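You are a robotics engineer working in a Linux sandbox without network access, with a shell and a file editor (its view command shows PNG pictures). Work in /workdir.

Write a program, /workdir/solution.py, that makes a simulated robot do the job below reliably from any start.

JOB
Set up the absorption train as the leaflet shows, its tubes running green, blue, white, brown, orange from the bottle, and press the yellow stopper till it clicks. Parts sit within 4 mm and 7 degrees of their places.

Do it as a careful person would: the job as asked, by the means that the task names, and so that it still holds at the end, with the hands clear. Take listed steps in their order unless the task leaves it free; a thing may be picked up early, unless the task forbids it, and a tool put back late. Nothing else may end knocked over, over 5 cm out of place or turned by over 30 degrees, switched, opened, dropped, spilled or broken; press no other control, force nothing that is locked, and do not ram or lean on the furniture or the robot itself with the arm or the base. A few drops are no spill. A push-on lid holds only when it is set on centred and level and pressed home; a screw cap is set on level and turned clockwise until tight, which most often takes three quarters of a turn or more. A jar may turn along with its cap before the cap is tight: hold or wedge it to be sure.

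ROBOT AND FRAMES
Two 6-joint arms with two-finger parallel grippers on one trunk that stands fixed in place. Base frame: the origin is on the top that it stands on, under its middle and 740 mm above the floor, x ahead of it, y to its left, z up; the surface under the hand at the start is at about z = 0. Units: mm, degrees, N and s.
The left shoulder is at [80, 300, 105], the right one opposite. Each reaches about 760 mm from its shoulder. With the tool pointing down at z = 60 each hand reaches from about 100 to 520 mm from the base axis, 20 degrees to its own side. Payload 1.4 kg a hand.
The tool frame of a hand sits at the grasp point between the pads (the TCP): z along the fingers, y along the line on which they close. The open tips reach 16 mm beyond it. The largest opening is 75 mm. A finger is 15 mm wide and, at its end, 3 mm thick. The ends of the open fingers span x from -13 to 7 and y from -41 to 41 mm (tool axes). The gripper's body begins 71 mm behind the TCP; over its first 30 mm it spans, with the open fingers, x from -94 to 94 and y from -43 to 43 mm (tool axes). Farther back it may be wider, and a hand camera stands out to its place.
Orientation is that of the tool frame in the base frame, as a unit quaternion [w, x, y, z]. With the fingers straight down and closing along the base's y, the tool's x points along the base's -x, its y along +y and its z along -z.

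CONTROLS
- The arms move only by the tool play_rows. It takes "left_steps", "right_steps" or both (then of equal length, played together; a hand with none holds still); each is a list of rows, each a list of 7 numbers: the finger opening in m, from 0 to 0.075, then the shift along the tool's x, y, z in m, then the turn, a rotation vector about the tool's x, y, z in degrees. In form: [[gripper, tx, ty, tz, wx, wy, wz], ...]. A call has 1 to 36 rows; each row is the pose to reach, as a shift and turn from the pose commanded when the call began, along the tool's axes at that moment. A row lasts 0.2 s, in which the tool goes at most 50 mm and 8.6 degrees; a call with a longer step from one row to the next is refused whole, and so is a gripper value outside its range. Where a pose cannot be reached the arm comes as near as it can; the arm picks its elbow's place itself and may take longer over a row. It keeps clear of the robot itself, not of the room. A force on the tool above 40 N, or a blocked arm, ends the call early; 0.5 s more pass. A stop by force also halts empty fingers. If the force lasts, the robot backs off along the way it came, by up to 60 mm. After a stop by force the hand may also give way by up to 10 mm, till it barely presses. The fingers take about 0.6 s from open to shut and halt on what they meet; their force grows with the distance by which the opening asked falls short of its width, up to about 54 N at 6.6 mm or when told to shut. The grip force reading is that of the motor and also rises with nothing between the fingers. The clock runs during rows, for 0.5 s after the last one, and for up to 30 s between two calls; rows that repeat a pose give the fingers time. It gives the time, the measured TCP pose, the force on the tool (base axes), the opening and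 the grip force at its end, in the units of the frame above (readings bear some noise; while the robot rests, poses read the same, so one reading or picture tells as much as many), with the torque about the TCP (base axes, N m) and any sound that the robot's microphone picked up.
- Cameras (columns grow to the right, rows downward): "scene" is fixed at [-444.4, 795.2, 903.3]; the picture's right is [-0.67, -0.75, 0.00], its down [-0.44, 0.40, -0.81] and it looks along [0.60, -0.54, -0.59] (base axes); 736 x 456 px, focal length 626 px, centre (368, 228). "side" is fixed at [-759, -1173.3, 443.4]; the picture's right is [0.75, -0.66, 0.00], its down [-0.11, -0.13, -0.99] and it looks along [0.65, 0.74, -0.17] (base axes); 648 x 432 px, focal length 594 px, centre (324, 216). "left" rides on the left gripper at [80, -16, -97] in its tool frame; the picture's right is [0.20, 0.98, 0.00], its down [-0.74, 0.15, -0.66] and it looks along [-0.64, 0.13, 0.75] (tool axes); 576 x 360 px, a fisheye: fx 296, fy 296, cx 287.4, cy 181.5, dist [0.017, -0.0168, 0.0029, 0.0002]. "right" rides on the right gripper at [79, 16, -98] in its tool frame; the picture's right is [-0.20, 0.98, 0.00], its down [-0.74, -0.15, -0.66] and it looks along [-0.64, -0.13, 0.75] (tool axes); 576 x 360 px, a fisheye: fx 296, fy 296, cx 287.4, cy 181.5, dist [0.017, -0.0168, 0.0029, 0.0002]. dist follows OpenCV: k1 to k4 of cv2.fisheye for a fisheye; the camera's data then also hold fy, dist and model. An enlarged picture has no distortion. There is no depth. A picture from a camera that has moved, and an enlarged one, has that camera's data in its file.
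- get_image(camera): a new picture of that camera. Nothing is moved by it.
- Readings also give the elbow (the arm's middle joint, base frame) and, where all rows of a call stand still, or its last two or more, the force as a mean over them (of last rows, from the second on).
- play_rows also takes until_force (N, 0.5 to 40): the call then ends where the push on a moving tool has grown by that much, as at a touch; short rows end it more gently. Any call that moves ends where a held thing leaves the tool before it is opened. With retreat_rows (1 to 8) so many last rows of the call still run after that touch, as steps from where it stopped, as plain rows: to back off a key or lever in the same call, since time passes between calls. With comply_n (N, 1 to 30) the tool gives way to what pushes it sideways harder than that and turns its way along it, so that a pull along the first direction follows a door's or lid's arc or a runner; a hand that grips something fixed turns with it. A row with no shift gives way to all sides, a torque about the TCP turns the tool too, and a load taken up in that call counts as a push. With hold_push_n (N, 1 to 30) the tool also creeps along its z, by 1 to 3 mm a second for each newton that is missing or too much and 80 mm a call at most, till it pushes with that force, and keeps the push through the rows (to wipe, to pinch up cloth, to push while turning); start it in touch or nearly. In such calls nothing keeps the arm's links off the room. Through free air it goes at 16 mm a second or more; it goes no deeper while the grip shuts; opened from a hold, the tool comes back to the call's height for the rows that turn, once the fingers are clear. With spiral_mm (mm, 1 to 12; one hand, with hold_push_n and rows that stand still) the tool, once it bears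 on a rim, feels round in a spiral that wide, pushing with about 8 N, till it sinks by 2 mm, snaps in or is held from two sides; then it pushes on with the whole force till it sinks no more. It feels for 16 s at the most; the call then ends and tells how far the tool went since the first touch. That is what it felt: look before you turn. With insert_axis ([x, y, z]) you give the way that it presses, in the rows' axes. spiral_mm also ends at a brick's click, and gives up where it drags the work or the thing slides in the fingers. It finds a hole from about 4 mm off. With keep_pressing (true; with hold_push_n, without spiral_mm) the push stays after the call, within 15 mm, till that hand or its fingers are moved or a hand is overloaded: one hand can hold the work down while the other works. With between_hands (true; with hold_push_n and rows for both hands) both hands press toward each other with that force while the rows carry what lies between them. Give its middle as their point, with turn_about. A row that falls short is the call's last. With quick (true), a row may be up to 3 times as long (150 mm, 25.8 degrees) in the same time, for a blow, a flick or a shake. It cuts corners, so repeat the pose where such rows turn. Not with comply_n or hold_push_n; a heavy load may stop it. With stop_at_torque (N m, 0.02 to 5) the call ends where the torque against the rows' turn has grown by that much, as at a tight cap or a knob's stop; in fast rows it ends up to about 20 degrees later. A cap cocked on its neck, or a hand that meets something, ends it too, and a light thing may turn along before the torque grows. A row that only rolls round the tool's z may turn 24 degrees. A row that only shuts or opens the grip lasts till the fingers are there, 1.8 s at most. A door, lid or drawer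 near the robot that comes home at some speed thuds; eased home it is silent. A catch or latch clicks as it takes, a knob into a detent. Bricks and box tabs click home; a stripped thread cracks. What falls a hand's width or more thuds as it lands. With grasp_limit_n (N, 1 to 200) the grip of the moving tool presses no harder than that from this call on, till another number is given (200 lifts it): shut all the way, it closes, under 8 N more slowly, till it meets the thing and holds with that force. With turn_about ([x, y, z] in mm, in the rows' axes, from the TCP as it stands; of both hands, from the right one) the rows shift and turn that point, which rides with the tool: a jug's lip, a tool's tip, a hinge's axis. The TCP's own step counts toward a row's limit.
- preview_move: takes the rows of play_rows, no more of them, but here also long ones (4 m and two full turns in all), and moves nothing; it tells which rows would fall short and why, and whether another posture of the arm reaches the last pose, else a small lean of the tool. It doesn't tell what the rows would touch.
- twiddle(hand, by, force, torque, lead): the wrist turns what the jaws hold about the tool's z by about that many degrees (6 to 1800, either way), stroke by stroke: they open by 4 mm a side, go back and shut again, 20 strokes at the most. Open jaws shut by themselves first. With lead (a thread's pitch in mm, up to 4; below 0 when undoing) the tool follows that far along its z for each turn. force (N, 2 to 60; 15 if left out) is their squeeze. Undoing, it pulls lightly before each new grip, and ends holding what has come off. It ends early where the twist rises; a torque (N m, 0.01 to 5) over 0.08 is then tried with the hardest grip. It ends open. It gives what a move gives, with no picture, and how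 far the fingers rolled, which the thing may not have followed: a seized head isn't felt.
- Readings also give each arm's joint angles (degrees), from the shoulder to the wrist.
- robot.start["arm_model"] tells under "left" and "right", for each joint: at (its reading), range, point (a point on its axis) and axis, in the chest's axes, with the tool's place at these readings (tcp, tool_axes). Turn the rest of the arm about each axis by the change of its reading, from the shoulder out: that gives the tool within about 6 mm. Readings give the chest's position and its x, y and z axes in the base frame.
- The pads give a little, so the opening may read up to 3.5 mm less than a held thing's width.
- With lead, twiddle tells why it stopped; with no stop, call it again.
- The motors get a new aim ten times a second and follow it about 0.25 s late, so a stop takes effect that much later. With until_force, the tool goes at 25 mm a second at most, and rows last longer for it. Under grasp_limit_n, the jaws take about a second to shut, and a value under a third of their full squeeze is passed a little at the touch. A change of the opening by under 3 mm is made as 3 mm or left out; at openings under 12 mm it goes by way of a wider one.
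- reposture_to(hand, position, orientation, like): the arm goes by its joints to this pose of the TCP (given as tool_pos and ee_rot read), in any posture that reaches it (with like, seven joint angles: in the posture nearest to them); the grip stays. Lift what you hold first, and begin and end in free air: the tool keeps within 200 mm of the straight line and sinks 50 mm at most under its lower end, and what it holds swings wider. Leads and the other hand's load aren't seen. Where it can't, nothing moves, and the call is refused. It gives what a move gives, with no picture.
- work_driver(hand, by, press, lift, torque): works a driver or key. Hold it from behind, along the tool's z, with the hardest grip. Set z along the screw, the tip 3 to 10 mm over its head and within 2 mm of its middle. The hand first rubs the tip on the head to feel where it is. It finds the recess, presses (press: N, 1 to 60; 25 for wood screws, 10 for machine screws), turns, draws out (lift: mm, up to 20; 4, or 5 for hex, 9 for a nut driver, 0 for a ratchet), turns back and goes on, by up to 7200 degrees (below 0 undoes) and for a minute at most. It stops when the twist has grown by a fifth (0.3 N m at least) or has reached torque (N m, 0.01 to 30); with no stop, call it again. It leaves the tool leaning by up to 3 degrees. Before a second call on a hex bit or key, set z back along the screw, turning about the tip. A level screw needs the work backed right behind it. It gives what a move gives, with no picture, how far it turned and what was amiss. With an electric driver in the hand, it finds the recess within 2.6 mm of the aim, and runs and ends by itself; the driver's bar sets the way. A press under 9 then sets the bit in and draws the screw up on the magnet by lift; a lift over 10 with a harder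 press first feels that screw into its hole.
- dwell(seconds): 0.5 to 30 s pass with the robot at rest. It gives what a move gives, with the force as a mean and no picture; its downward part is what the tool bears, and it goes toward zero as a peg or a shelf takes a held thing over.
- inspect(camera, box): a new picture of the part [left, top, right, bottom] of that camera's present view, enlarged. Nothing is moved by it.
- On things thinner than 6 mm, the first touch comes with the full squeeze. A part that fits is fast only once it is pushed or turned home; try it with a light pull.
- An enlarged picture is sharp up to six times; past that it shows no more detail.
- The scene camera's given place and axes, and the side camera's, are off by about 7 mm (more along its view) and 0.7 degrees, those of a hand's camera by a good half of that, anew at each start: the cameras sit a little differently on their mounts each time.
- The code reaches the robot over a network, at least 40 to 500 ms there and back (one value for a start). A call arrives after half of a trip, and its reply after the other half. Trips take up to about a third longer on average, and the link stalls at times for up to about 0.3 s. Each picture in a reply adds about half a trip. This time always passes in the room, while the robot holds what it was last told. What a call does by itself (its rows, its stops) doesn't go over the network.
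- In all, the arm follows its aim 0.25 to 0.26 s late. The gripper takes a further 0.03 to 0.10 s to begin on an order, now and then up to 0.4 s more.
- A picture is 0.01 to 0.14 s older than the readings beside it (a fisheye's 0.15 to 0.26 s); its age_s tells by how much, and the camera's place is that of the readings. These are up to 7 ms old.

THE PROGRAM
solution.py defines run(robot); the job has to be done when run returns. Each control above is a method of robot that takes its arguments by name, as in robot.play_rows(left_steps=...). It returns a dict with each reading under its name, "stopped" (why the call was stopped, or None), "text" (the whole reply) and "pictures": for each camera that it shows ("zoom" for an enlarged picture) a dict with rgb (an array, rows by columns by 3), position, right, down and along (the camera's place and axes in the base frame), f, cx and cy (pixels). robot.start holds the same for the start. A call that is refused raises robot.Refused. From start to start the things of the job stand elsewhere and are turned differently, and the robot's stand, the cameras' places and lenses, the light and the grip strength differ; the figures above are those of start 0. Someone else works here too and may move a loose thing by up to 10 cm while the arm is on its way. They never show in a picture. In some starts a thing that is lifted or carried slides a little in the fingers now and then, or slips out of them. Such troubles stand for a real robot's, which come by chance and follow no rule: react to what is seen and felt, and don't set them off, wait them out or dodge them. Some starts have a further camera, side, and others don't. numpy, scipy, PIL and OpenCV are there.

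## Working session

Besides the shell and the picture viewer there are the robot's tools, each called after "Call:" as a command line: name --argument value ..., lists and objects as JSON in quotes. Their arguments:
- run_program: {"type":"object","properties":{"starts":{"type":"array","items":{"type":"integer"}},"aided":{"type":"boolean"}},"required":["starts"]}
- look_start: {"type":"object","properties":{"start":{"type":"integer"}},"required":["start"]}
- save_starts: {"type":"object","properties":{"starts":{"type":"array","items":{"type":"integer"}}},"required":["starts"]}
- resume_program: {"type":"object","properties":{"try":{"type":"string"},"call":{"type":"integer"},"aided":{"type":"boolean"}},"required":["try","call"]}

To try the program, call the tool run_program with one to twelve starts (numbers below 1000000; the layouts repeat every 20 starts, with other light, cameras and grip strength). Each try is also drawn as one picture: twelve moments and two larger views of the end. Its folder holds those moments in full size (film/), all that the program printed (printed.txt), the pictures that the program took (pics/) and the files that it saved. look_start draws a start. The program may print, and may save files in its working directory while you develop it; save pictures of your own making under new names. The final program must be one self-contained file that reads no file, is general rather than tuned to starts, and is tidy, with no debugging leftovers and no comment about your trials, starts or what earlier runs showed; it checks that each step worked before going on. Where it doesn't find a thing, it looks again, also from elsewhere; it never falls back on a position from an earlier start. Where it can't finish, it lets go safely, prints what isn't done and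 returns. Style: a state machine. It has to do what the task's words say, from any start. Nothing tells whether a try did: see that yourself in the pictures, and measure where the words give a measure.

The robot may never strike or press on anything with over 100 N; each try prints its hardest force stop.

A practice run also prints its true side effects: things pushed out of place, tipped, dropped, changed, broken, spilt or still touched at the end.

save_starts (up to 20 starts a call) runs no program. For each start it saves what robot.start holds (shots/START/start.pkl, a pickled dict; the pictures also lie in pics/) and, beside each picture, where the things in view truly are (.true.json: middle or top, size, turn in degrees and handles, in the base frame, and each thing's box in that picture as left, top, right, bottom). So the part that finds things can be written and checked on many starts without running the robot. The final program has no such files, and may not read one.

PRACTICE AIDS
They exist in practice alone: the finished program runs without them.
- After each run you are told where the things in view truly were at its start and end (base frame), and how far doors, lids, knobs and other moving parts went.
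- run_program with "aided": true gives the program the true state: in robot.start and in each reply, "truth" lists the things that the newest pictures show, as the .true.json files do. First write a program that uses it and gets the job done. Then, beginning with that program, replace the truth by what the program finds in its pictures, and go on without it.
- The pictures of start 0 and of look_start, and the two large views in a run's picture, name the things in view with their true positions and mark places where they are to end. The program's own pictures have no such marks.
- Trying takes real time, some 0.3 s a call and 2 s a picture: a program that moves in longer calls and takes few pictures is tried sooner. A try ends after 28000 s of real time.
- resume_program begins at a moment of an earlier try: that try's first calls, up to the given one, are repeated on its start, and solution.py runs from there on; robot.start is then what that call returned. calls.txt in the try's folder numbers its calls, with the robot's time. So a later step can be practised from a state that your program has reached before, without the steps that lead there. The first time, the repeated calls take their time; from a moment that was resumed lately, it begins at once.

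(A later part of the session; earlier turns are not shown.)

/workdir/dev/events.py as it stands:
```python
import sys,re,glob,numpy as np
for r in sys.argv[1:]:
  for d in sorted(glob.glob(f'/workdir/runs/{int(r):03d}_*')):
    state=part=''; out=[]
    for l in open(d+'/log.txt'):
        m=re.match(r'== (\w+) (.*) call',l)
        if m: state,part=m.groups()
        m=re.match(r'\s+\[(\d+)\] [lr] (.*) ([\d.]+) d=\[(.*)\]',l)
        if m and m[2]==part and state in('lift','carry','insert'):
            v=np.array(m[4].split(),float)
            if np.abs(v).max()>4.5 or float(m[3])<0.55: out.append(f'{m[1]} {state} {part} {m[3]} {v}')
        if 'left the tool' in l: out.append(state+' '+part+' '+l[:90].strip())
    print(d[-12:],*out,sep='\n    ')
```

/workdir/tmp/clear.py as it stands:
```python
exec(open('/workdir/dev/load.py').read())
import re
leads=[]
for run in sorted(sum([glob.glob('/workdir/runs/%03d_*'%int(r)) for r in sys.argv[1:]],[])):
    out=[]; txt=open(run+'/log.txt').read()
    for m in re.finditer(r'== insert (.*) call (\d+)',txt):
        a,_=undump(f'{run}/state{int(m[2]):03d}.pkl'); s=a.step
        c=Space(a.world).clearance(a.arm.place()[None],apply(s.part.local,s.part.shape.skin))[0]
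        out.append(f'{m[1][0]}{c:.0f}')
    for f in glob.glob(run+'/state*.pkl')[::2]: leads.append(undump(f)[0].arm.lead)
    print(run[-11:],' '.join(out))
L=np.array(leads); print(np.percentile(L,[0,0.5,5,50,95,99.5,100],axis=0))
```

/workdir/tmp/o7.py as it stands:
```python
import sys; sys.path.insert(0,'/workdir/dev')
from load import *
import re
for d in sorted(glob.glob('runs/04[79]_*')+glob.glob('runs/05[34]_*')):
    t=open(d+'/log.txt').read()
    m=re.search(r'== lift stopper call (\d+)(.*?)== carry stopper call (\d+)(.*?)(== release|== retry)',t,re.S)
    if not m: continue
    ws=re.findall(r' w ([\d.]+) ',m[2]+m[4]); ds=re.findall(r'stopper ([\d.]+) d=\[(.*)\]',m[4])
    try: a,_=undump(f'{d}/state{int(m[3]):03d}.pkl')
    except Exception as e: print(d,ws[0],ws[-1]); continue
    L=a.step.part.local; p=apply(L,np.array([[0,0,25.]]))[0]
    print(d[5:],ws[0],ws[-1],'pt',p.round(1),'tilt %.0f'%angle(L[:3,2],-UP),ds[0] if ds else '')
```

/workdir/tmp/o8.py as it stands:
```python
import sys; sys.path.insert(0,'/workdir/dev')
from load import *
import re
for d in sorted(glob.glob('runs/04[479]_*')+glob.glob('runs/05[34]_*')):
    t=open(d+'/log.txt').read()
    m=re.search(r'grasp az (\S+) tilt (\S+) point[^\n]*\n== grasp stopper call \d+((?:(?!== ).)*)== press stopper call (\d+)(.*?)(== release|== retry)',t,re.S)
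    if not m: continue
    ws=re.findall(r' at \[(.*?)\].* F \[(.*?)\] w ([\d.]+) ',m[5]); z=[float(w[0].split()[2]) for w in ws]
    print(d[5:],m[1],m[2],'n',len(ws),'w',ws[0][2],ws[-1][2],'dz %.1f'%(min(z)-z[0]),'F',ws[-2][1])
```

Call:
run_program --starts '[87,94,96,101,98,91,92,97]'

```text
start 87: the program ran to its end; ended at 781 s after 492 calls; force stops 0; side effects: none; picture: runs/055_start87/film.png
truly, at the start (base frame, mm): absorption rack middle [268.0, 158.0, 41.0], turned -96.0 degrees; two-necked bottle middle [222.0, 478.0, 64.0], turned -92.0 degrees; green absorption tube middle [342.0, 429.0, 63.0], turned -92.0 degrees; blue absorption tube middle [345.0, 566.0, 63.0], turned -92.0 degrees; white absorption tube middle [340.0, 383.0, 63.0], turned -92.0 degrees; brown absorption tube middle [344.0, 520.0, 63.0], turned -92.0 degrees; orange absorption tube middle [343.0, 474.0, 63.0], turned -92.0 degrees; glass bridge middle [220.0, -102.0, 30.0], turned -90.0 degrees; glass bridge middle [220.0, -218.0, 30.0], turned -90.0 degrees; glass bridge middle [280.0, -102.0, 30.0], turned -90.0 degrees; glass bridge middle [280.0, -218.0, 30.0], turned -90.0 degrees; glass bridge middle [340.0, -102.0, 30.0], turned -90.0 degrees; guard tube middle [400.0, -210.0, 49.0], turned -90.0 degrees; dropping funnel middle [400.0, -110.0, 57.0], turned -90.0 degrees; funnel stopper middle [340.0, -218.0, 21.0], turned 90.0 degrees; bridge tray middle [305.0, -160.0, 9.0], turned -90.0 degrees
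truly, at the end (base frame, mm): absorption rack middle [268.0, 158.0, 41.0], turned -96.0 degrees; two-necked bottle middle [281.0, 282.0, 77.0], turned -96.0 degrees; green absorption tube middle [276.0, 233.0, 76.0], turned -96.0 degrees; blue absorption tube middle [270.0, 183.0, 76.0], turned -96.0 degrees; white absorption tube middle [265.0, 133.0, 76.0], turned -96.0 degrees; brown absorption tube middle [260.0, 84.0, 76.0], turned -96.0 degrees; orange absorption tube middle [255.0, 34.0, 76.0], turned -96.0 degrees; glass bridge middle [260.0, 260.0, 150.0], turned -96.0 degrees; glass bridge middle [292.0, 207.0, 150.0], turned -97.0 degrees; glass bridge middle [249.0, 161.0, 150.0], turned -95.0 degrees; glass bridge middle [282.0, 107.0, 150.0], turned -97.0 degrees; glass bridge middle [238.0, 62.0, 150.0], turned -94.0 degrees; guard tube middle [275.0, 34.0, 169.0], turned -98.0 degrees; dropping funnel middle [301.0, 280.0, 177.0], turned -97.0 degrees; funnel stopper middle [301.0, 280.0, 233.0], turned 82.0 degrees; absorption tube tray middle [292.0, 476.0, 27.0], turned -92.0 degrees
[485] PRESS {'heard': 'snap'}
[492] real 99.293051073

start 94: the program ran to its end; ended at 726 s after 482 calls; force stops 0; side effects: none; picture: runs/055_start94/film.png
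truly, at the start (base frame, mm): absorption rack middle [315.0, 74.0, 41.0], turned -92.0 degrees; two-necked bottle middle [282.0, 384.0, 64.0], turned -87.0 degrees; green absorption tube middle [405.0, 343.0, 63.0], turned -87.0 degrees; blue absorption tube middle [399.0, 481.0, 63.0], turned -87.0 degrees; white absorption tube middle [407.0, 297.0, 63.0], turned -87.0 degrees; brown absorption tube middle [401.0, 435.0, 63.0], turned -87.0 degrees; orange absorption tube middle [403.0, 389.0, 63.0], turned -87.0 degrees; glass bridge middle [270.0, -202.0, 30.0], turned -90.0 degrees; glass bridge middle [270.0, -318.0, 30.0], turned -90.0 degrees; glass bridge middle [330.0, -202.0, 30.0], turned -90.0 degrees; glass bridge middle [330.0, -318.0, 30.0], turned -90.0 degrees; glass bridge middle [390.0, -202.0, 30.0], turned -90.0 degrees; guard tube middle [450.0, -310.0, 49.0], turned -90.0 degrees; dropping funnel middle [450.0, -210.0, 57.0], turned -90.0 degrees; funnel stopper middle [390.0, -318.0, 21.0], turned 90.0 degrees; bridge tray middle [355.0, -260.0, 9.0], turned -90.0 degrees
truly, at the end (base frame, mm): absorption rack middle [315.0, 74.0, 41.0], turned -92.0 degrees; two-necked bottle middle [320.0, 199.0, 77.0], turned -92.0 degrees; green absorption tube middle [318.0, 148.0, 76.0], turned -92.0 degrees; blue absorption tube middle [316.0, 99.0, 76.0], turned -92.0 degrees; white absorption tube middle [315.0, 49.0, 76.0], turned -92.0 degrees; brown absorption tube middle [313.0, -1.0, 76.0], turned -92.0 degrees; orange absorption tube middle [312.0, -51.0, 76.0], turned -92.0 degrees; glass bridge middle [300.0, 174.0, 150.0], turned -92.0 degrees; glass bridge middle [336.0, 123.0, 150.0], turned 87.0 degrees; glass bridge middle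 [295.0, 74.0, 150.0], turned -92.0 degrees; glass bridge middle [332.0, 23.0, 150.0], turned -92.0 degrees; glass bridge middle [293.0, -25.0, 150.0], turned -90.0 degrees; guard tube middle [331.0, -51.0, 169.0], turned -93.0 degrees; dropping funnel middle [339.0, 199.0, 177.0], turned -106.0 degrees; funnel stopper middle [339.0, 199.0, 233.0], turned 84.0 degrees; absorption tube tray middle [352.0, 387.0, 27.0], turned -87.0 degrees
[475] PRESS {'heard': 'snap'}
[482] real 103.378647356

start 96: the program ran to its end; ended at 761 s after 500 calls; force stops 0; side effects: none; picture: runs/055_start96/film.png
truly, at the start (base frame, mm): absorption rack middle [301.0, 172.0, 41.0], turned -92.0 degrees; two-necked bottle middle [262.0, 483.0, 64.0], turned -91.0 degrees; green absorption tube middle [382.0, 434.0, 63.0], turned -91.0 degrees; blue absorption tube middle [385.0, 572.0, 63.0], turned -91.0 degrees; white absorption tube middle [381.0, 388.0, 63.0], turned -91.0 degrees; brown absorption tube middle [384.0, 526.0, 63.0], turned -91.0 degrees; orange absorption tube middle [383.0, 480.0, 63.0], turned -91.0 degrees; glass bridge middle [270.0, -102.0, 30.0], turned -90.0 degrees; glass bridge middle [270.0, -218.0, 30.0], turned -90.0 degrees; glass bridge middle [330.0, -102.0, 30.0], turned -90.0 degrees; glass bridge middle [330.0, -218.0, 30.0], turned -90.0 degrees; glass bridge middle [390.0, -102.0, 30.0], turned -90.0 degrees; guard tube middle [450.0, -210.0, 49.0], turned -90.0 degrees; dropping funnel middle [450.0, -110.0, 57.0], turned -90.0 degrees; funnel stopper middle [390.0, -218.0, 21.0], turned 90.0 degrees; bridge tray middle [355.0, -160.0, 9.0], turned -90.0 degrees
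truly, at the end (base frame, mm): absorption rack middle [301.0, 172.0, 41.0], turned -92.0 degrees; two-necked bottle middle [306.0, 297.0, 77.0], turned -92.0 degrees; green absorption tube middle [303.0, 247.0, 76.0], turned -92.0 degrees; blue absorption tube middle [302.0, 197.0, 76.0], turned -92.0 degrees; white absorption tube middle [300.0, 148.0, 76.0], turned -92.0 degrees; brown absorption tube middle [298.0, 98.0, 76.0], turned -92.0 degrees; orange absorption tube middle [297.0, 48.0, 76.0], turned -92.0 degrees; glass bridge middle [285.0, 272.0, 150.0], turned -94.0 degrees; glass bridge middle [320.0, 222.0, 151.0], turned -91.0 degrees; glass bridge middle [281.0, 174.0, 150.0], turned -91.0 degrees; glass bridge middle [318.0, 123.0, 150.0], turned -92.0 degrees; glass bridge middle [278.0, 75.0, 150.0], turned -91.0 degrees; guard tube middle [315.0, 50.0, 169.0], turned -94.0 degrees; dropping funnel middle [325.0, 297.0, 177.0], turned -92.0 degrees; funnel stopper middle [325.0, 297.0, 233.0], turned 85.0 degrees; absorption tube tray middle [332.0, 481.0, 27.0], turned -91.0 degrees
[493] PRESS {'heard': 'snap'}
[500] real 105.2603908

start 101: the program ran to its end; ended at 754 s after 517 calls; force stops 0; side effects: none; picture: runs/055_start101/film.png
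truly, at the start (base frame, mm): absorption rack middle [318.0, 67.0, 41.0], turned -94.0 degrees; two-necked bottle middle [283.0, 376.0, 64.0], turned -89.0 degrees; green absorption tube middle [404.0, 332.0, 63.0], turned -89.0 degrees; blue absorption tube middle [403.0, 470.0, 63.0], turned -89.0 degrees; white absorption tube middle [405.0, 286.0, 63.0], turned -89.0 degrees; brown absorption tube middle [403.0, 423.0, 63.0], turned -89.0 degrees; orange absorption tube middle [404.0, 378.0, 63.0], turned -89.0 degrees; glass bridge middle [264.0, -199.0, 30.0], turned -88.0 degrees; glass bridge middle [268.0, -315.0, 30.0], turned -88.0 degrees; glass bridge middle [324.0, -198.0, 30.0], turned -88.0 degrees; glass bridge middle [328.0, -313.0, 30.0], turned -88.0 degrees; glass bridge middle [384.0, -196.0, 30.0], turned -88.0 degrees; guard tube middle [447.0, -302.0, 49.0], turned -88.0 degrees; dropping funnel middle [444.0, -202.0, 57.0], turned -88.0 degrees; funnel stopper middle [388.0, -312.0, 21.0], turned 92.0 degrees; bridge tray middle [351.0, -255.0, 9.0], turned -88.0 degrees
truly, at the end (base frame, mm): absorption rack middle [318.0, 67.0, 41.0], turned -94.0 degrees; two-necked bottle middle [326.0, 192.0, 77.0], turned -94.0 degrees; green absorption tube middle [323.0, 141.0, 76.0], turned -94.0 degrees; blue absorption tube middle [319.0, 92.0, 76.0], turned -94.0 degrees; white absorption tube middle [317.0, 42.0, 76.0], turned -94.0 degrees; brown absorption tube middle [313.0, -8.0, 76.0], turned -94.0 degrees; orange absorption tube middle [310.0, -58.0, 76.0], turned -94.0 degrees; glass bridge middle [305.0, 168.0, 150.0], turned -95.0 degrees; glass bridge middle [339.0, 115.0, 151.0], turned 87.0 degrees; glass bridge middle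 [298.0, 69.0, 150.0], turned -93.0 degrees; glass bridge middle [335.0, 16.0, 150.0], turned -94.0 degrees; glass bridge middle [294.0, -32.0, 151.0], turned -93.0 degrees; guard tube middle [332.0, -58.0, 169.0], turned -93.0 degrees; dropping funnel middle [346.0, 191.0, 177.0], turned -92.0 degrees; funnel stopper middle [346.0, 191.0, 233.0], turned 89.0 degrees; absorption tube tray middle [353.0, 377.0, 27.0], turned -89.0 degrees
[510] PRESS {'heard': 'snap'}
[517] real 102.377769342

start 98: the program ran to its end; ended at 806 s after 522 calls; force stops 0; side effects: none; picture: runs/055_start98/film.png
truly, at the start (base frame, mm): absorption rack middle [301.0, 57.0, 41.0], turned -90.0 degrees; two-necked bottle middle [285.0, 380.0, 64.0], turned -90.0 degrees; green absorption tube middle [406.0, 334.0, 63.0], turned -90.0 degrees; blue absorption tube middle [406.0, 472.0, 63.0], turned -90.0 degrees; white absorption tube middle [406.0, 288.0, 63.0], turned -90.0 degrees; brown absorption tube middle [406.0, 426.0, 63.0], turned -90.0 degrees; orange absorption tube middle [406.0, 380.0, 63.0], turned -90.0 degrees; glass bridge middle [270.0, -202.0, 30.0], turned -90.0 degrees; glass bridge middle [270.0, -318.0, 30.0], turned -90.0 degrees; glass bridge middle [330.0, -202.0, 30.0], turned -90.0 degrees; glass bridge middle [330.0, -318.0, 30.0], turned -90.0 degrees; glass bridge middle [390.0, -202.0, 30.0], turned -90.0 degrees; guard tube middle [450.0, -310.0, 49.0], turned -90.0 degrees; dropping funnel middle [450.0, -210.0, 57.0], turned -90.0 degrees; funnel stopper middle [390.0, -318.0, 21.0], turned 90.0 degrees; bridge tray middle [355.0, -260.0, 9.0], turned -90.0 degrees
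truly, at the end (base frame, mm): absorption rack middle [301.0, 57.0, 41.0], turned -90.0 degrees; two-necked bottle middle [301.0, 182.0, 77.0], turned -90.0 degrees; green absorption tube middle [301.0, 132.0, 76.0], turned -90.0 degrees; blue absorption tube middle [301.0, 82.0, 76.0], turned -90.0 degrees; white absorption tube middle [301.0, 32.0, 76.0], turned -90.0 degrees; brown absorption tube middle [301.0, -18.0, 76.0], turned -90.0 degrees; orange absorption tube middle [301.0, -68.0, 76.0], turned -90.0 degrees; glass bridge middle [282.0, 157.0, 150.0], turned -90.0 degrees; glass bridge middle [320.0, 108.0, 150.0], turned -89.0 degrees; glass bridge middle [282.0, 58.0, 150.0], turned -89.0 degrees; glass bridge middle [321.0, 8.0, 150.0], turned -91.0 degrees; glass bridge middle [282.0, -43.0, 150.0], turned -89.0 degrees; guard tube middle [322.0, -67.0, 169.0], turned -91.0 degrees; dropping funnel middle [320.0, 182.0, 177.0], turned -89.0 degrees; funnel stopper middle [320.0, 182.0, 233.0], turned 93.0 degrees; absorption tube tray middle [355.0, 380.0, 27.0], turned -90.0 degrees
[101] insert: the green tube doesn't go home
[115] insert: the green tube doesn't go home
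[515] PRESS {'heard': 'snap'}
[522] real 106.121254696

start 91: the program ran to its end; ended at 932 s after 531 calls; force stops 0; side effects: none; picture: runs/055_start91/film.png
truly, at the start (base frame, mm): absorption rack middle [256.0, 162.0, 41.0], turned -86.0 degrees; two-necked bottle middle [235.0, 480.0, 64.0], turned -90.0 degrees; green absorption tube middle [356.0, 434.0, 63.0], turned -90.0 degrees; blue absorption tube middle [356.0, 572.0, 63.0], turned -90.0 degrees; white absorption tube middle [356.0, 388.0, 63.0], turned -90.0 degrees; brown absorption tube middle [356.0, 526.0, 63.0], turned -90.0 degrees; orange absorption tube middle [356.0, 480.0, 63.0], turned -90.0 degrees; glass bridge middle [220.0, -102.0, 30.0], turned -90.0 degrees; glass bridge middle [220.0, -218.0, 30.0], turned -90.0 degrees; glass bridge middle [280.0, -102.0, 30.0], turned -90.0 degrees; glass bridge middle [280.0, -218.0, 30.0], turned -90.0 degrees; glass bridge middle [340.0, -102.0, 30.0], turned -90.0 degrees; guard tube middle [400.0, -210.0, 49.0], turned -90.0 degrees; dropping funnel middle [400.0, -110.0, 57.0], turned -90.0 degrees; funnel stopper middle [340.0, -218.0, 21.0], turned 90.0 degrees; absorption tube tray middle [305.0, 480.0, 27.0], turned -90.0 degrees
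truly, at the end (base frame, mm): absorption rack middle [256.0, 162.0, 41.0], turned -86.0 degrees; two-necked bottle middle [247.0, 286.0, 77.0], turned -86.0 degrees; green absorption tube middle [251.0, 237.0, 76.0], turned -86.0 degrees; blue absorption tube middle [255.0, 187.0, 76.0], turned -85.0 degrees; white absorption tube middle [258.0, 137.0, 76.0], turned -86.0 degrees; brown absorption tube middle [262.0, 87.0, 76.0], turned -86.0 degrees; orange absorption tube middle [266.0, 37.0, 76.0], turned -86.0 degrees; glass bridge middle [230.0, 260.0, 150.0], turned -85.0 degrees; glass bridge middle [272.0, 213.0, 150.0], turned -85.0 degrees; glass bridge middle [238.0, 161.0, 150.0], turned -85.0 degrees; glass bridge middle [280.0, 113.0, 150.0], turned -86.0 degrees; glass bridge middle [245.0, 61.0, 151.0], turned -86.0 degrees; guard tube middle [285.0, 40.0, 169.0], turned -89.0 degrees; dropping funnel middle [267.0, 287.0, 177.0], turned -87.0 degrees; funnel stopper middle [267.0, 287.0, 233.0], turned 93.0 degrees; absorption tube tray middle [305.0, 480.0, 27.0], turned -90.0 degrees
[327] insert: the bottle-green bridge doesn't go in
[524] PRESS {'heard': 'snap'}
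[531] real 109.066894808

start 92: the program ran to its end; ended at 728 s after 493 calls; force stops 0; side effects: none; picture: runs/055_start92/film.png
truly, at the start (base frame, mm): absorption rack middle [306.0, 105.0, 41.0], turned -90.0 degrees; two-necked bottle middle [289.0, 435.0, 64.0], turned -89.0 degrees; green absorption tube middle [411.0, 391.0, 63.0], turned -89.0 degrees; blue absorption tube middle [409.0, 529.0, 63.0], turned -89.0 degrees; white absorption tube middle [412.0, 345.0, 63.0], turned -89.0 degrees; brown absorption tube middle [409.0, 483.0, 63.0], turned -89.0 degrees; orange absorption tube middle [410.0, 437.0, 63.0], turned -89.0 degrees; glass bridge middle [270.0, -152.0, 30.0], turned -90.0 degrees; glass bridge middle [270.0, -268.0, 30.0], turned -90.0 degrees; glass bridge middle [330.0, -152.0, 30.0], turned -90.0 degrees; glass bridge middle [330.0, -268.0, 30.0], turned -90.0 degrees; glass bridge middle [390.0, -152.0, 30.0], turned -90.0 degrees; guard tube middle [450.0, -260.0, 49.0], turned -90.0 degrees; dropping funnel middle [450.0, -160.0, 57.0], turned -90.0 degrees; funnel stopper middle [390.0, -268.0, 21.0], turned 90.0 degrees; bridge tray middle [355.0, -210.0, 9.0], turned -90.0 degrees
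truly, at the end (base frame, mm): absorption rack middle [306.0, 105.0, 41.0], turned -90.0 degrees; two-necked bottle middle [308.0, 230.0, 77.0], turned -90.0 degrees; green absorption tube middle [307.0, 180.0, 76.0], turned -90.0 degrees; blue absorption tube middle [307.0, 130.0, 76.0], turned -90.0 degrees; white absorption tube middle [306.0, 80.0, 76.0], turned -90.0 degrees; brown absorption tube middle [306.0, 30.0, 76.0], turned -90.0 degrees; orange absorption tube middle [306.0, -19.0, 76.0], turned -90.0 degrees; glass bridge middle [289.0, 205.0, 150.0], turned -90.0 degrees; glass bridge middle [326.0, 155.0, 150.0], turned -91.0 degrees; glass bridge middle [287.0, 106.0, 150.0], turned -89.0 degrees; glass bridge middle [325.0, 56.0, 150.0], turned -92.0 degrees; glass bridge middle [287.0, 7.0, 150.0], turned -89.0 degrees; guard tube middle [327.0, -17.0, 169.0], turned -84.0 degrees; dropping funnel middle [327.0, 230.0, 177.0], turned -91.0 degrees; funnel stopper middle [327.0, 230.0, 233.0], turned 86.0 degrees; absorption tube tray middle [359.0, 436.0, 27.0], turned -89.0 degrees
[128] insert: the blue tube doesn't go home
[486] PRESS {'heard': 'snap'}
[493] real 110.329711354

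start 97: the program ran to its end; ended at 759 s after 492 calls; force stops 0; side effects: none; picture: runs/055_start97/film.png
truly, at the start (base frame, mm): absorption rack middle [264.0, 3.0, 41.0], turned -86.0 degrees; two-necked bottle middle [216.0, 336.0, 64.0], turned -93.0 degrees; green absorption tube middle [336.0, 283.0, 63.0], turned -92.0 degrees; blue absorption tube middle [342.0, 422.0, 63.0], turned -93.0 degrees; white absorption tube middle [333.0, 236.0, 63.0], turned -93.0 degrees; brown absorption tube middle [340.0, 376.0, 63.0], turned -93.0 degrees; orange absorption tube middle [338.0, 331.0, 63.0], turned -93.0 degrees; glass bridge middle [220.0, -252.0, 30.0], turned -90.0 degrees; glass bridge middle [220.0, -368.0, 30.0], turned -90.0 degrees; glass bridge middle [280.0, -252.0, 30.0], turned -90.0 degrees; glass bridge middle [280.0, -368.0, 30.0], turned -90.0 degrees; glass bridge middle [340.0, -252.0, 30.0], turned -90.0 degrees; guard tube middle [400.0, -360.0, 49.0], turned -90.0 degrees; dropping funnel middle [400.0, -260.0, 57.0], turned -90.0 degrees; funnel stopper middle [340.0, -368.0, 21.0], turned 90.0 degrees; absorption tube tray middle [287.0, 332.0, 27.0], turned -93.0 degrees
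truly, at the end (base frame, mm): absorption rack middle [264.0, 3.0, 41.0], turned -86.0 degrees; two-necked bottle middle [255.0, 129.0, 77.0], turned -86.0 degrees; green absorption tube middle [259.0, 78.0, 76.0], turned -86.0 degrees; blue absorption tube middle [262.0, 28.0, 76.0], turned -86.0 degrees; white absorption tube middle [266.0, -21.0, 76.0], turned -86.0 degrees; brown absorption tube middle [269.0, -71.0, 76.0], turned -86.0 degrees; orange absorption tube middle [274.0, -121.0, 76.0], turned -86.0 degrees; glass bridge middle [238.0, 102.0, 150.0], turned -86.0 degrees; glass bridge middle [280.0, 55.0, 150.0], turned 94.0 degrees; glass bridge middle [245.0, 3.0, 151.0], turned -85.0 degrees; glass bridge middle [288.0, -44.0, 150.0], turned 93.0 degrees; glass bridge middle [253.0, -97.0, 151.0], turned -83.0 degrees; guard tube middle [294.0, -118.0, 169.0], turned -85.0 degrees; dropping funnel middle [274.0, 130.0, 177.0], turned -85.0 degrees; funnel stopper middle [274.0, 130.0, 233.0], turned 95.0 degrees; absorption tube tray middle [287.0, 332.0, 27.0], turned -93.0 degrees
[485] PRESS {'heard': 'snap'}
[492] real 89.437738706
```

```bash
cd /workdir && sed -i "s#glob.glob('runs/04\[79\]_\*')+glob.glob('runs/05\[34\]_\*')#glob.glob('runs/05[4-9]_*')#" tmp/o7.py && sed -i "s#glob.glob('runs/04\[479\]_\*')+glob.glob('runs/05\[34\]_\*')#glob.glob('runs/05[4-9]_*')#" tmp/o8.py && python3 tmp/o7.py; python3 tmp/o8.py; python3 dev/events.py 55; python3 tmp/clear.py 55
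```

```text
054_start128 17.4 17.4 pt [ 2.6 -0.1  8.4] tilt 35 ('0.75', '-0.2  0.5 -0.5 -0.1 -0.7  0.4')
054_start74 17.5 17.5 pt [ 0.6 -0.   8.2] tilt 57 ('0.84', ' 0.   0.1  0.  -0.  -0.1  0.8')
054_start75 17.4 17.4 pt [ 3.1  0.  10.1] tilt 54 ('0.84', ' 0.   0.1 -0.  -0.  -0.2  0.6')
054_start77 17.6 17.6 pt [ 2.2 -0.1  9.7] tilt 46 ('0.77', ' 0.2  0.2  0.   0.5 -0.4 -0.5')
054_start78 17.0 0.0 pt [3.8 0.1 9.8] tilt 54 
054_start79 17.5 17.5 pt [-0.5 -0.2  5.7] tilt 53 ('0.81', ' 0.6  0.4  0.2  0.4 -0.8  0.4')
054_start80 14.2 14.2 pt [6.7 0.  8.6] tilt 60 ('0.86', '-0.3  0.4  0.1  0.6  0.4 -0.3')
054_start81 17.3 17.3 pt [3.  0.  8.8] tilt 56 ('0.86', '-0.1  0.1 -0.   0.   0.  -0.1')
054_start82 17.5 17.5 pt [ 1.5 -0.1  8.6] tilt 57 ('0.85', ' 0.1 -0.  -0.   0.  -0.2 -0.1')
054_start83 17.4 17.4 pt [ 1.7 -0.1  9.1] tilt 54 ('0.83', '-0.   0.1 -0.  -0.   0.  -0.3')
054_start84 16.8 16.8 pt [ 3.3 -0.1  9.1] tilt 52 ('0.83', ' 0.1  0.2 -0.1  0.3 -0.2 -0.5')
054_start85 17.4 17.4 pt [ 1.7 -0.1  8.8] tilt 46 ('0.84', '-0.1  0.1 -0.   0.1  0.   0.1')
055_start101 17.6 17.4 pt [-1.2  0.1  9.3] tilt 58 ('0.84', '-0.1  0.1 -0.   0.1 -0.1 -0.2')
055_start87 17.3 17.3 pt [0.2 0.2 8.4] tilt 47 ('0.76', ' 0.2  0.1 -0.1 -0.  -0.3  0.2')
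055_start91 17.4 17.4 pt [-0.6 -0.1  8.6] tilt 42 ('0.85', ' 0.1  0.   0.  -0.1 -0.3 -0.2')
055_start92 17.6 17.6 pt [-1.6  0.2  7.8] tilt 49 ('0.86', ' 0.3  0.1 -0.   0.  -0.2 -0.1')
055_start94 17.5 17.5 pt [ 0.4 -0.1 10.1] tilt 55 ('0.80', '-0.   0.2 -0.   0.2 -0.1  0.2')
055_start96 17.5 17.5 pt [-1.   0.1  7.8] tilt 44 ('0.86', '-0.1  0.   0.   0.1  0.1  0.5')
055_start97 17.5 17.5 pt [-0.7 -0.1  7.9] tilt 44 ('0.74', ' 0.1  0.1  0.1  0.2 -0.2  0.3')
055_start98 17.3 17.3 pt [ 0.3 -0.1  9.1] tilt 56 ('0.82', ' 0.1  0.1  0.   0.1 -0.1 -0.5')
054_start128 -47 36 n 10 w 17.4 17.4 dz -7.6 F -0.5  1.1 19.3
054_start74 -15 33 n 10 w 17.5 17.5 dz -7.5 F -0.2  0.7 19.6
054_start75 -39 36 n 10 w 17.4 17.4 dz -8.1 F  0.2  0.6 19.1
054_start77 -40 36 n 9 w 17.6 17.6 dz -8.3 F  0.6 -0.6 18.1
054_start79 -64 45 n 10 w 17.3 17.3 dz -8.2 F  0.3  1.1 19. 
054_start80 -11 35 n 9 w 17.3 17.3 dz -5.6 F -0.1  0.2 17.5
054_start81 -49 37 n 9 w 17.3 17.3 dz -6.3 F  0.2 -0.1 18.4
054_start82 -23 34 n 10 w 17.5 17.5 dz -6.9 F -0.3 -0.1 18.3
054_start83 -12 38 n 10 w 17.4 17.4 dz -7.6 F -0.9 -0.2 19.3
054_start84 -70 54 n 9 w 17.2 17.2 dz -6.3 F  0.6  0.2 17.9
054_start85 -37 35 n 10 w 17.4 17.4 dz -7.8 F -0.1  0.  18.6
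055_start101 -15 30 n 10 w 17.6 17.6 dz -8.3 F -0.1 -0.3 19.9
055_start87 -13 40 n 10 w 17.3 17.3 dz -7.3 F  2.2  0.  18.7
055_start91 -34 58 n 9 w 17.4 17.4 dz -4.5 F -0.5  0.4 18.3
055_start92 -15 33 n 10 w 17.4 17.4 dz -7.8 F -0.3  0.6 19.1
055_start94 -18 34 n 9 w 17.5 17.5 dz -5.7 F -0.9  0.6 16.2
055_start96 5 35 n 10 w 17.3 17.3 dz -8.0 F -0.8 -1.3 20.1
055_start97 -48 36 n 10 w 17.5 17.5 dz -8.5 F  0.5  0.4 21.2
055_start98 -35 33 n 10 w 17.6 17.6 dz -7.9 F -0.1 -0.4 18.6
055_start101
/055_start87
/055_start91
    132 lift blue tube 0.52 [ 0.7 -1.6 -1.1 -0.5  0.3 -3.7]
    190 lift brown tube 0.53 [-0.1  0.2  0.   0.   0.1  1.1]
/055_start92
/055_start94
    203 carry orange tube 0.76 [ 0.   0.7  0.2  0.3 -0.8  5.1]
    381 carry guard tube 0.51 [ 0.1  0.5  0.4  0.5 -0.2 -0.1]
    413 carry funnel 0.59 [-0.4 -0.3 -3.4 -0.2  0.3 10.5]
    416 insert funnel 0.51 [-0.4  0.2 -0.1 -0.1  0.1  0.4]
/055_start96
    89 lift green tube 0.80 [ -0.1  -4.7 -14.   -4.    0.1   0.5]
/055_start97
    58 insert bottle 0.71 [ 0.1  2.3 -5.2  1.7 -0.1  0. ]
    92 carry green tube 0.82 [-7.2 -5.8 -9.  -2.9  3.9 -1.4]
/055_start98
    242 carry orange tube 0.79 [-1.1  0.3  0.2  0.  -0.4  6.6]
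55_start101 b18 g17 b13 w15 b17 o13 g14 w18 b17 b21 b17 g19 f19 s15
055_start87 b17 g16 b17 w16 b18 o16 g18 w17 b16 b18 b17 g18 f14 s21
055_start91 b16 g17 b18 w12 b19 o11 g18 w17 b18 b22 b17 b15 g19 f16 s22
055_start92 b17 g17 b17 b21 w12 b18 o14 g19 w19 b19 b17 b17 g17 f16 s22
055_start94 b16 g16 b17 w12 b15 o10 g18 w16 b17 b19 b14 g20 f11 s18
055_start96 b18 g17 b16 w14 b17 o12 g17 w20 b17 b18 b20 g15 f13 s18
055_start97 b16 g5 b14 w16 b16 o15 g17 w15 b16 b16 b16 g15 f13 s16
055_start98 b17 g13 g20 g15 b18 w13 b13 o12 g19 w17 b16 b18 b19 g19 f19 s14
[[-2.52 -2.04 -3.14 -0.99 -0.89 -0.53]
 [-2.   -1.75 -2.59 -0.85 -0.77 -0.35]
 [-0.91 -1.08 -1.69 -0.38 -0.51 -0.26]
 [ 0.14 -0.01  0.24  0.01 -0.01 -0.02]
 [ 1.28  0.91  3.89  0.51  0.23  0.16]
 [ 1.99  1.68  6.28  0.91  0.45  0.32]
 [ 2.55  2.31  7.75  1.15  0.72  0.44]]
```

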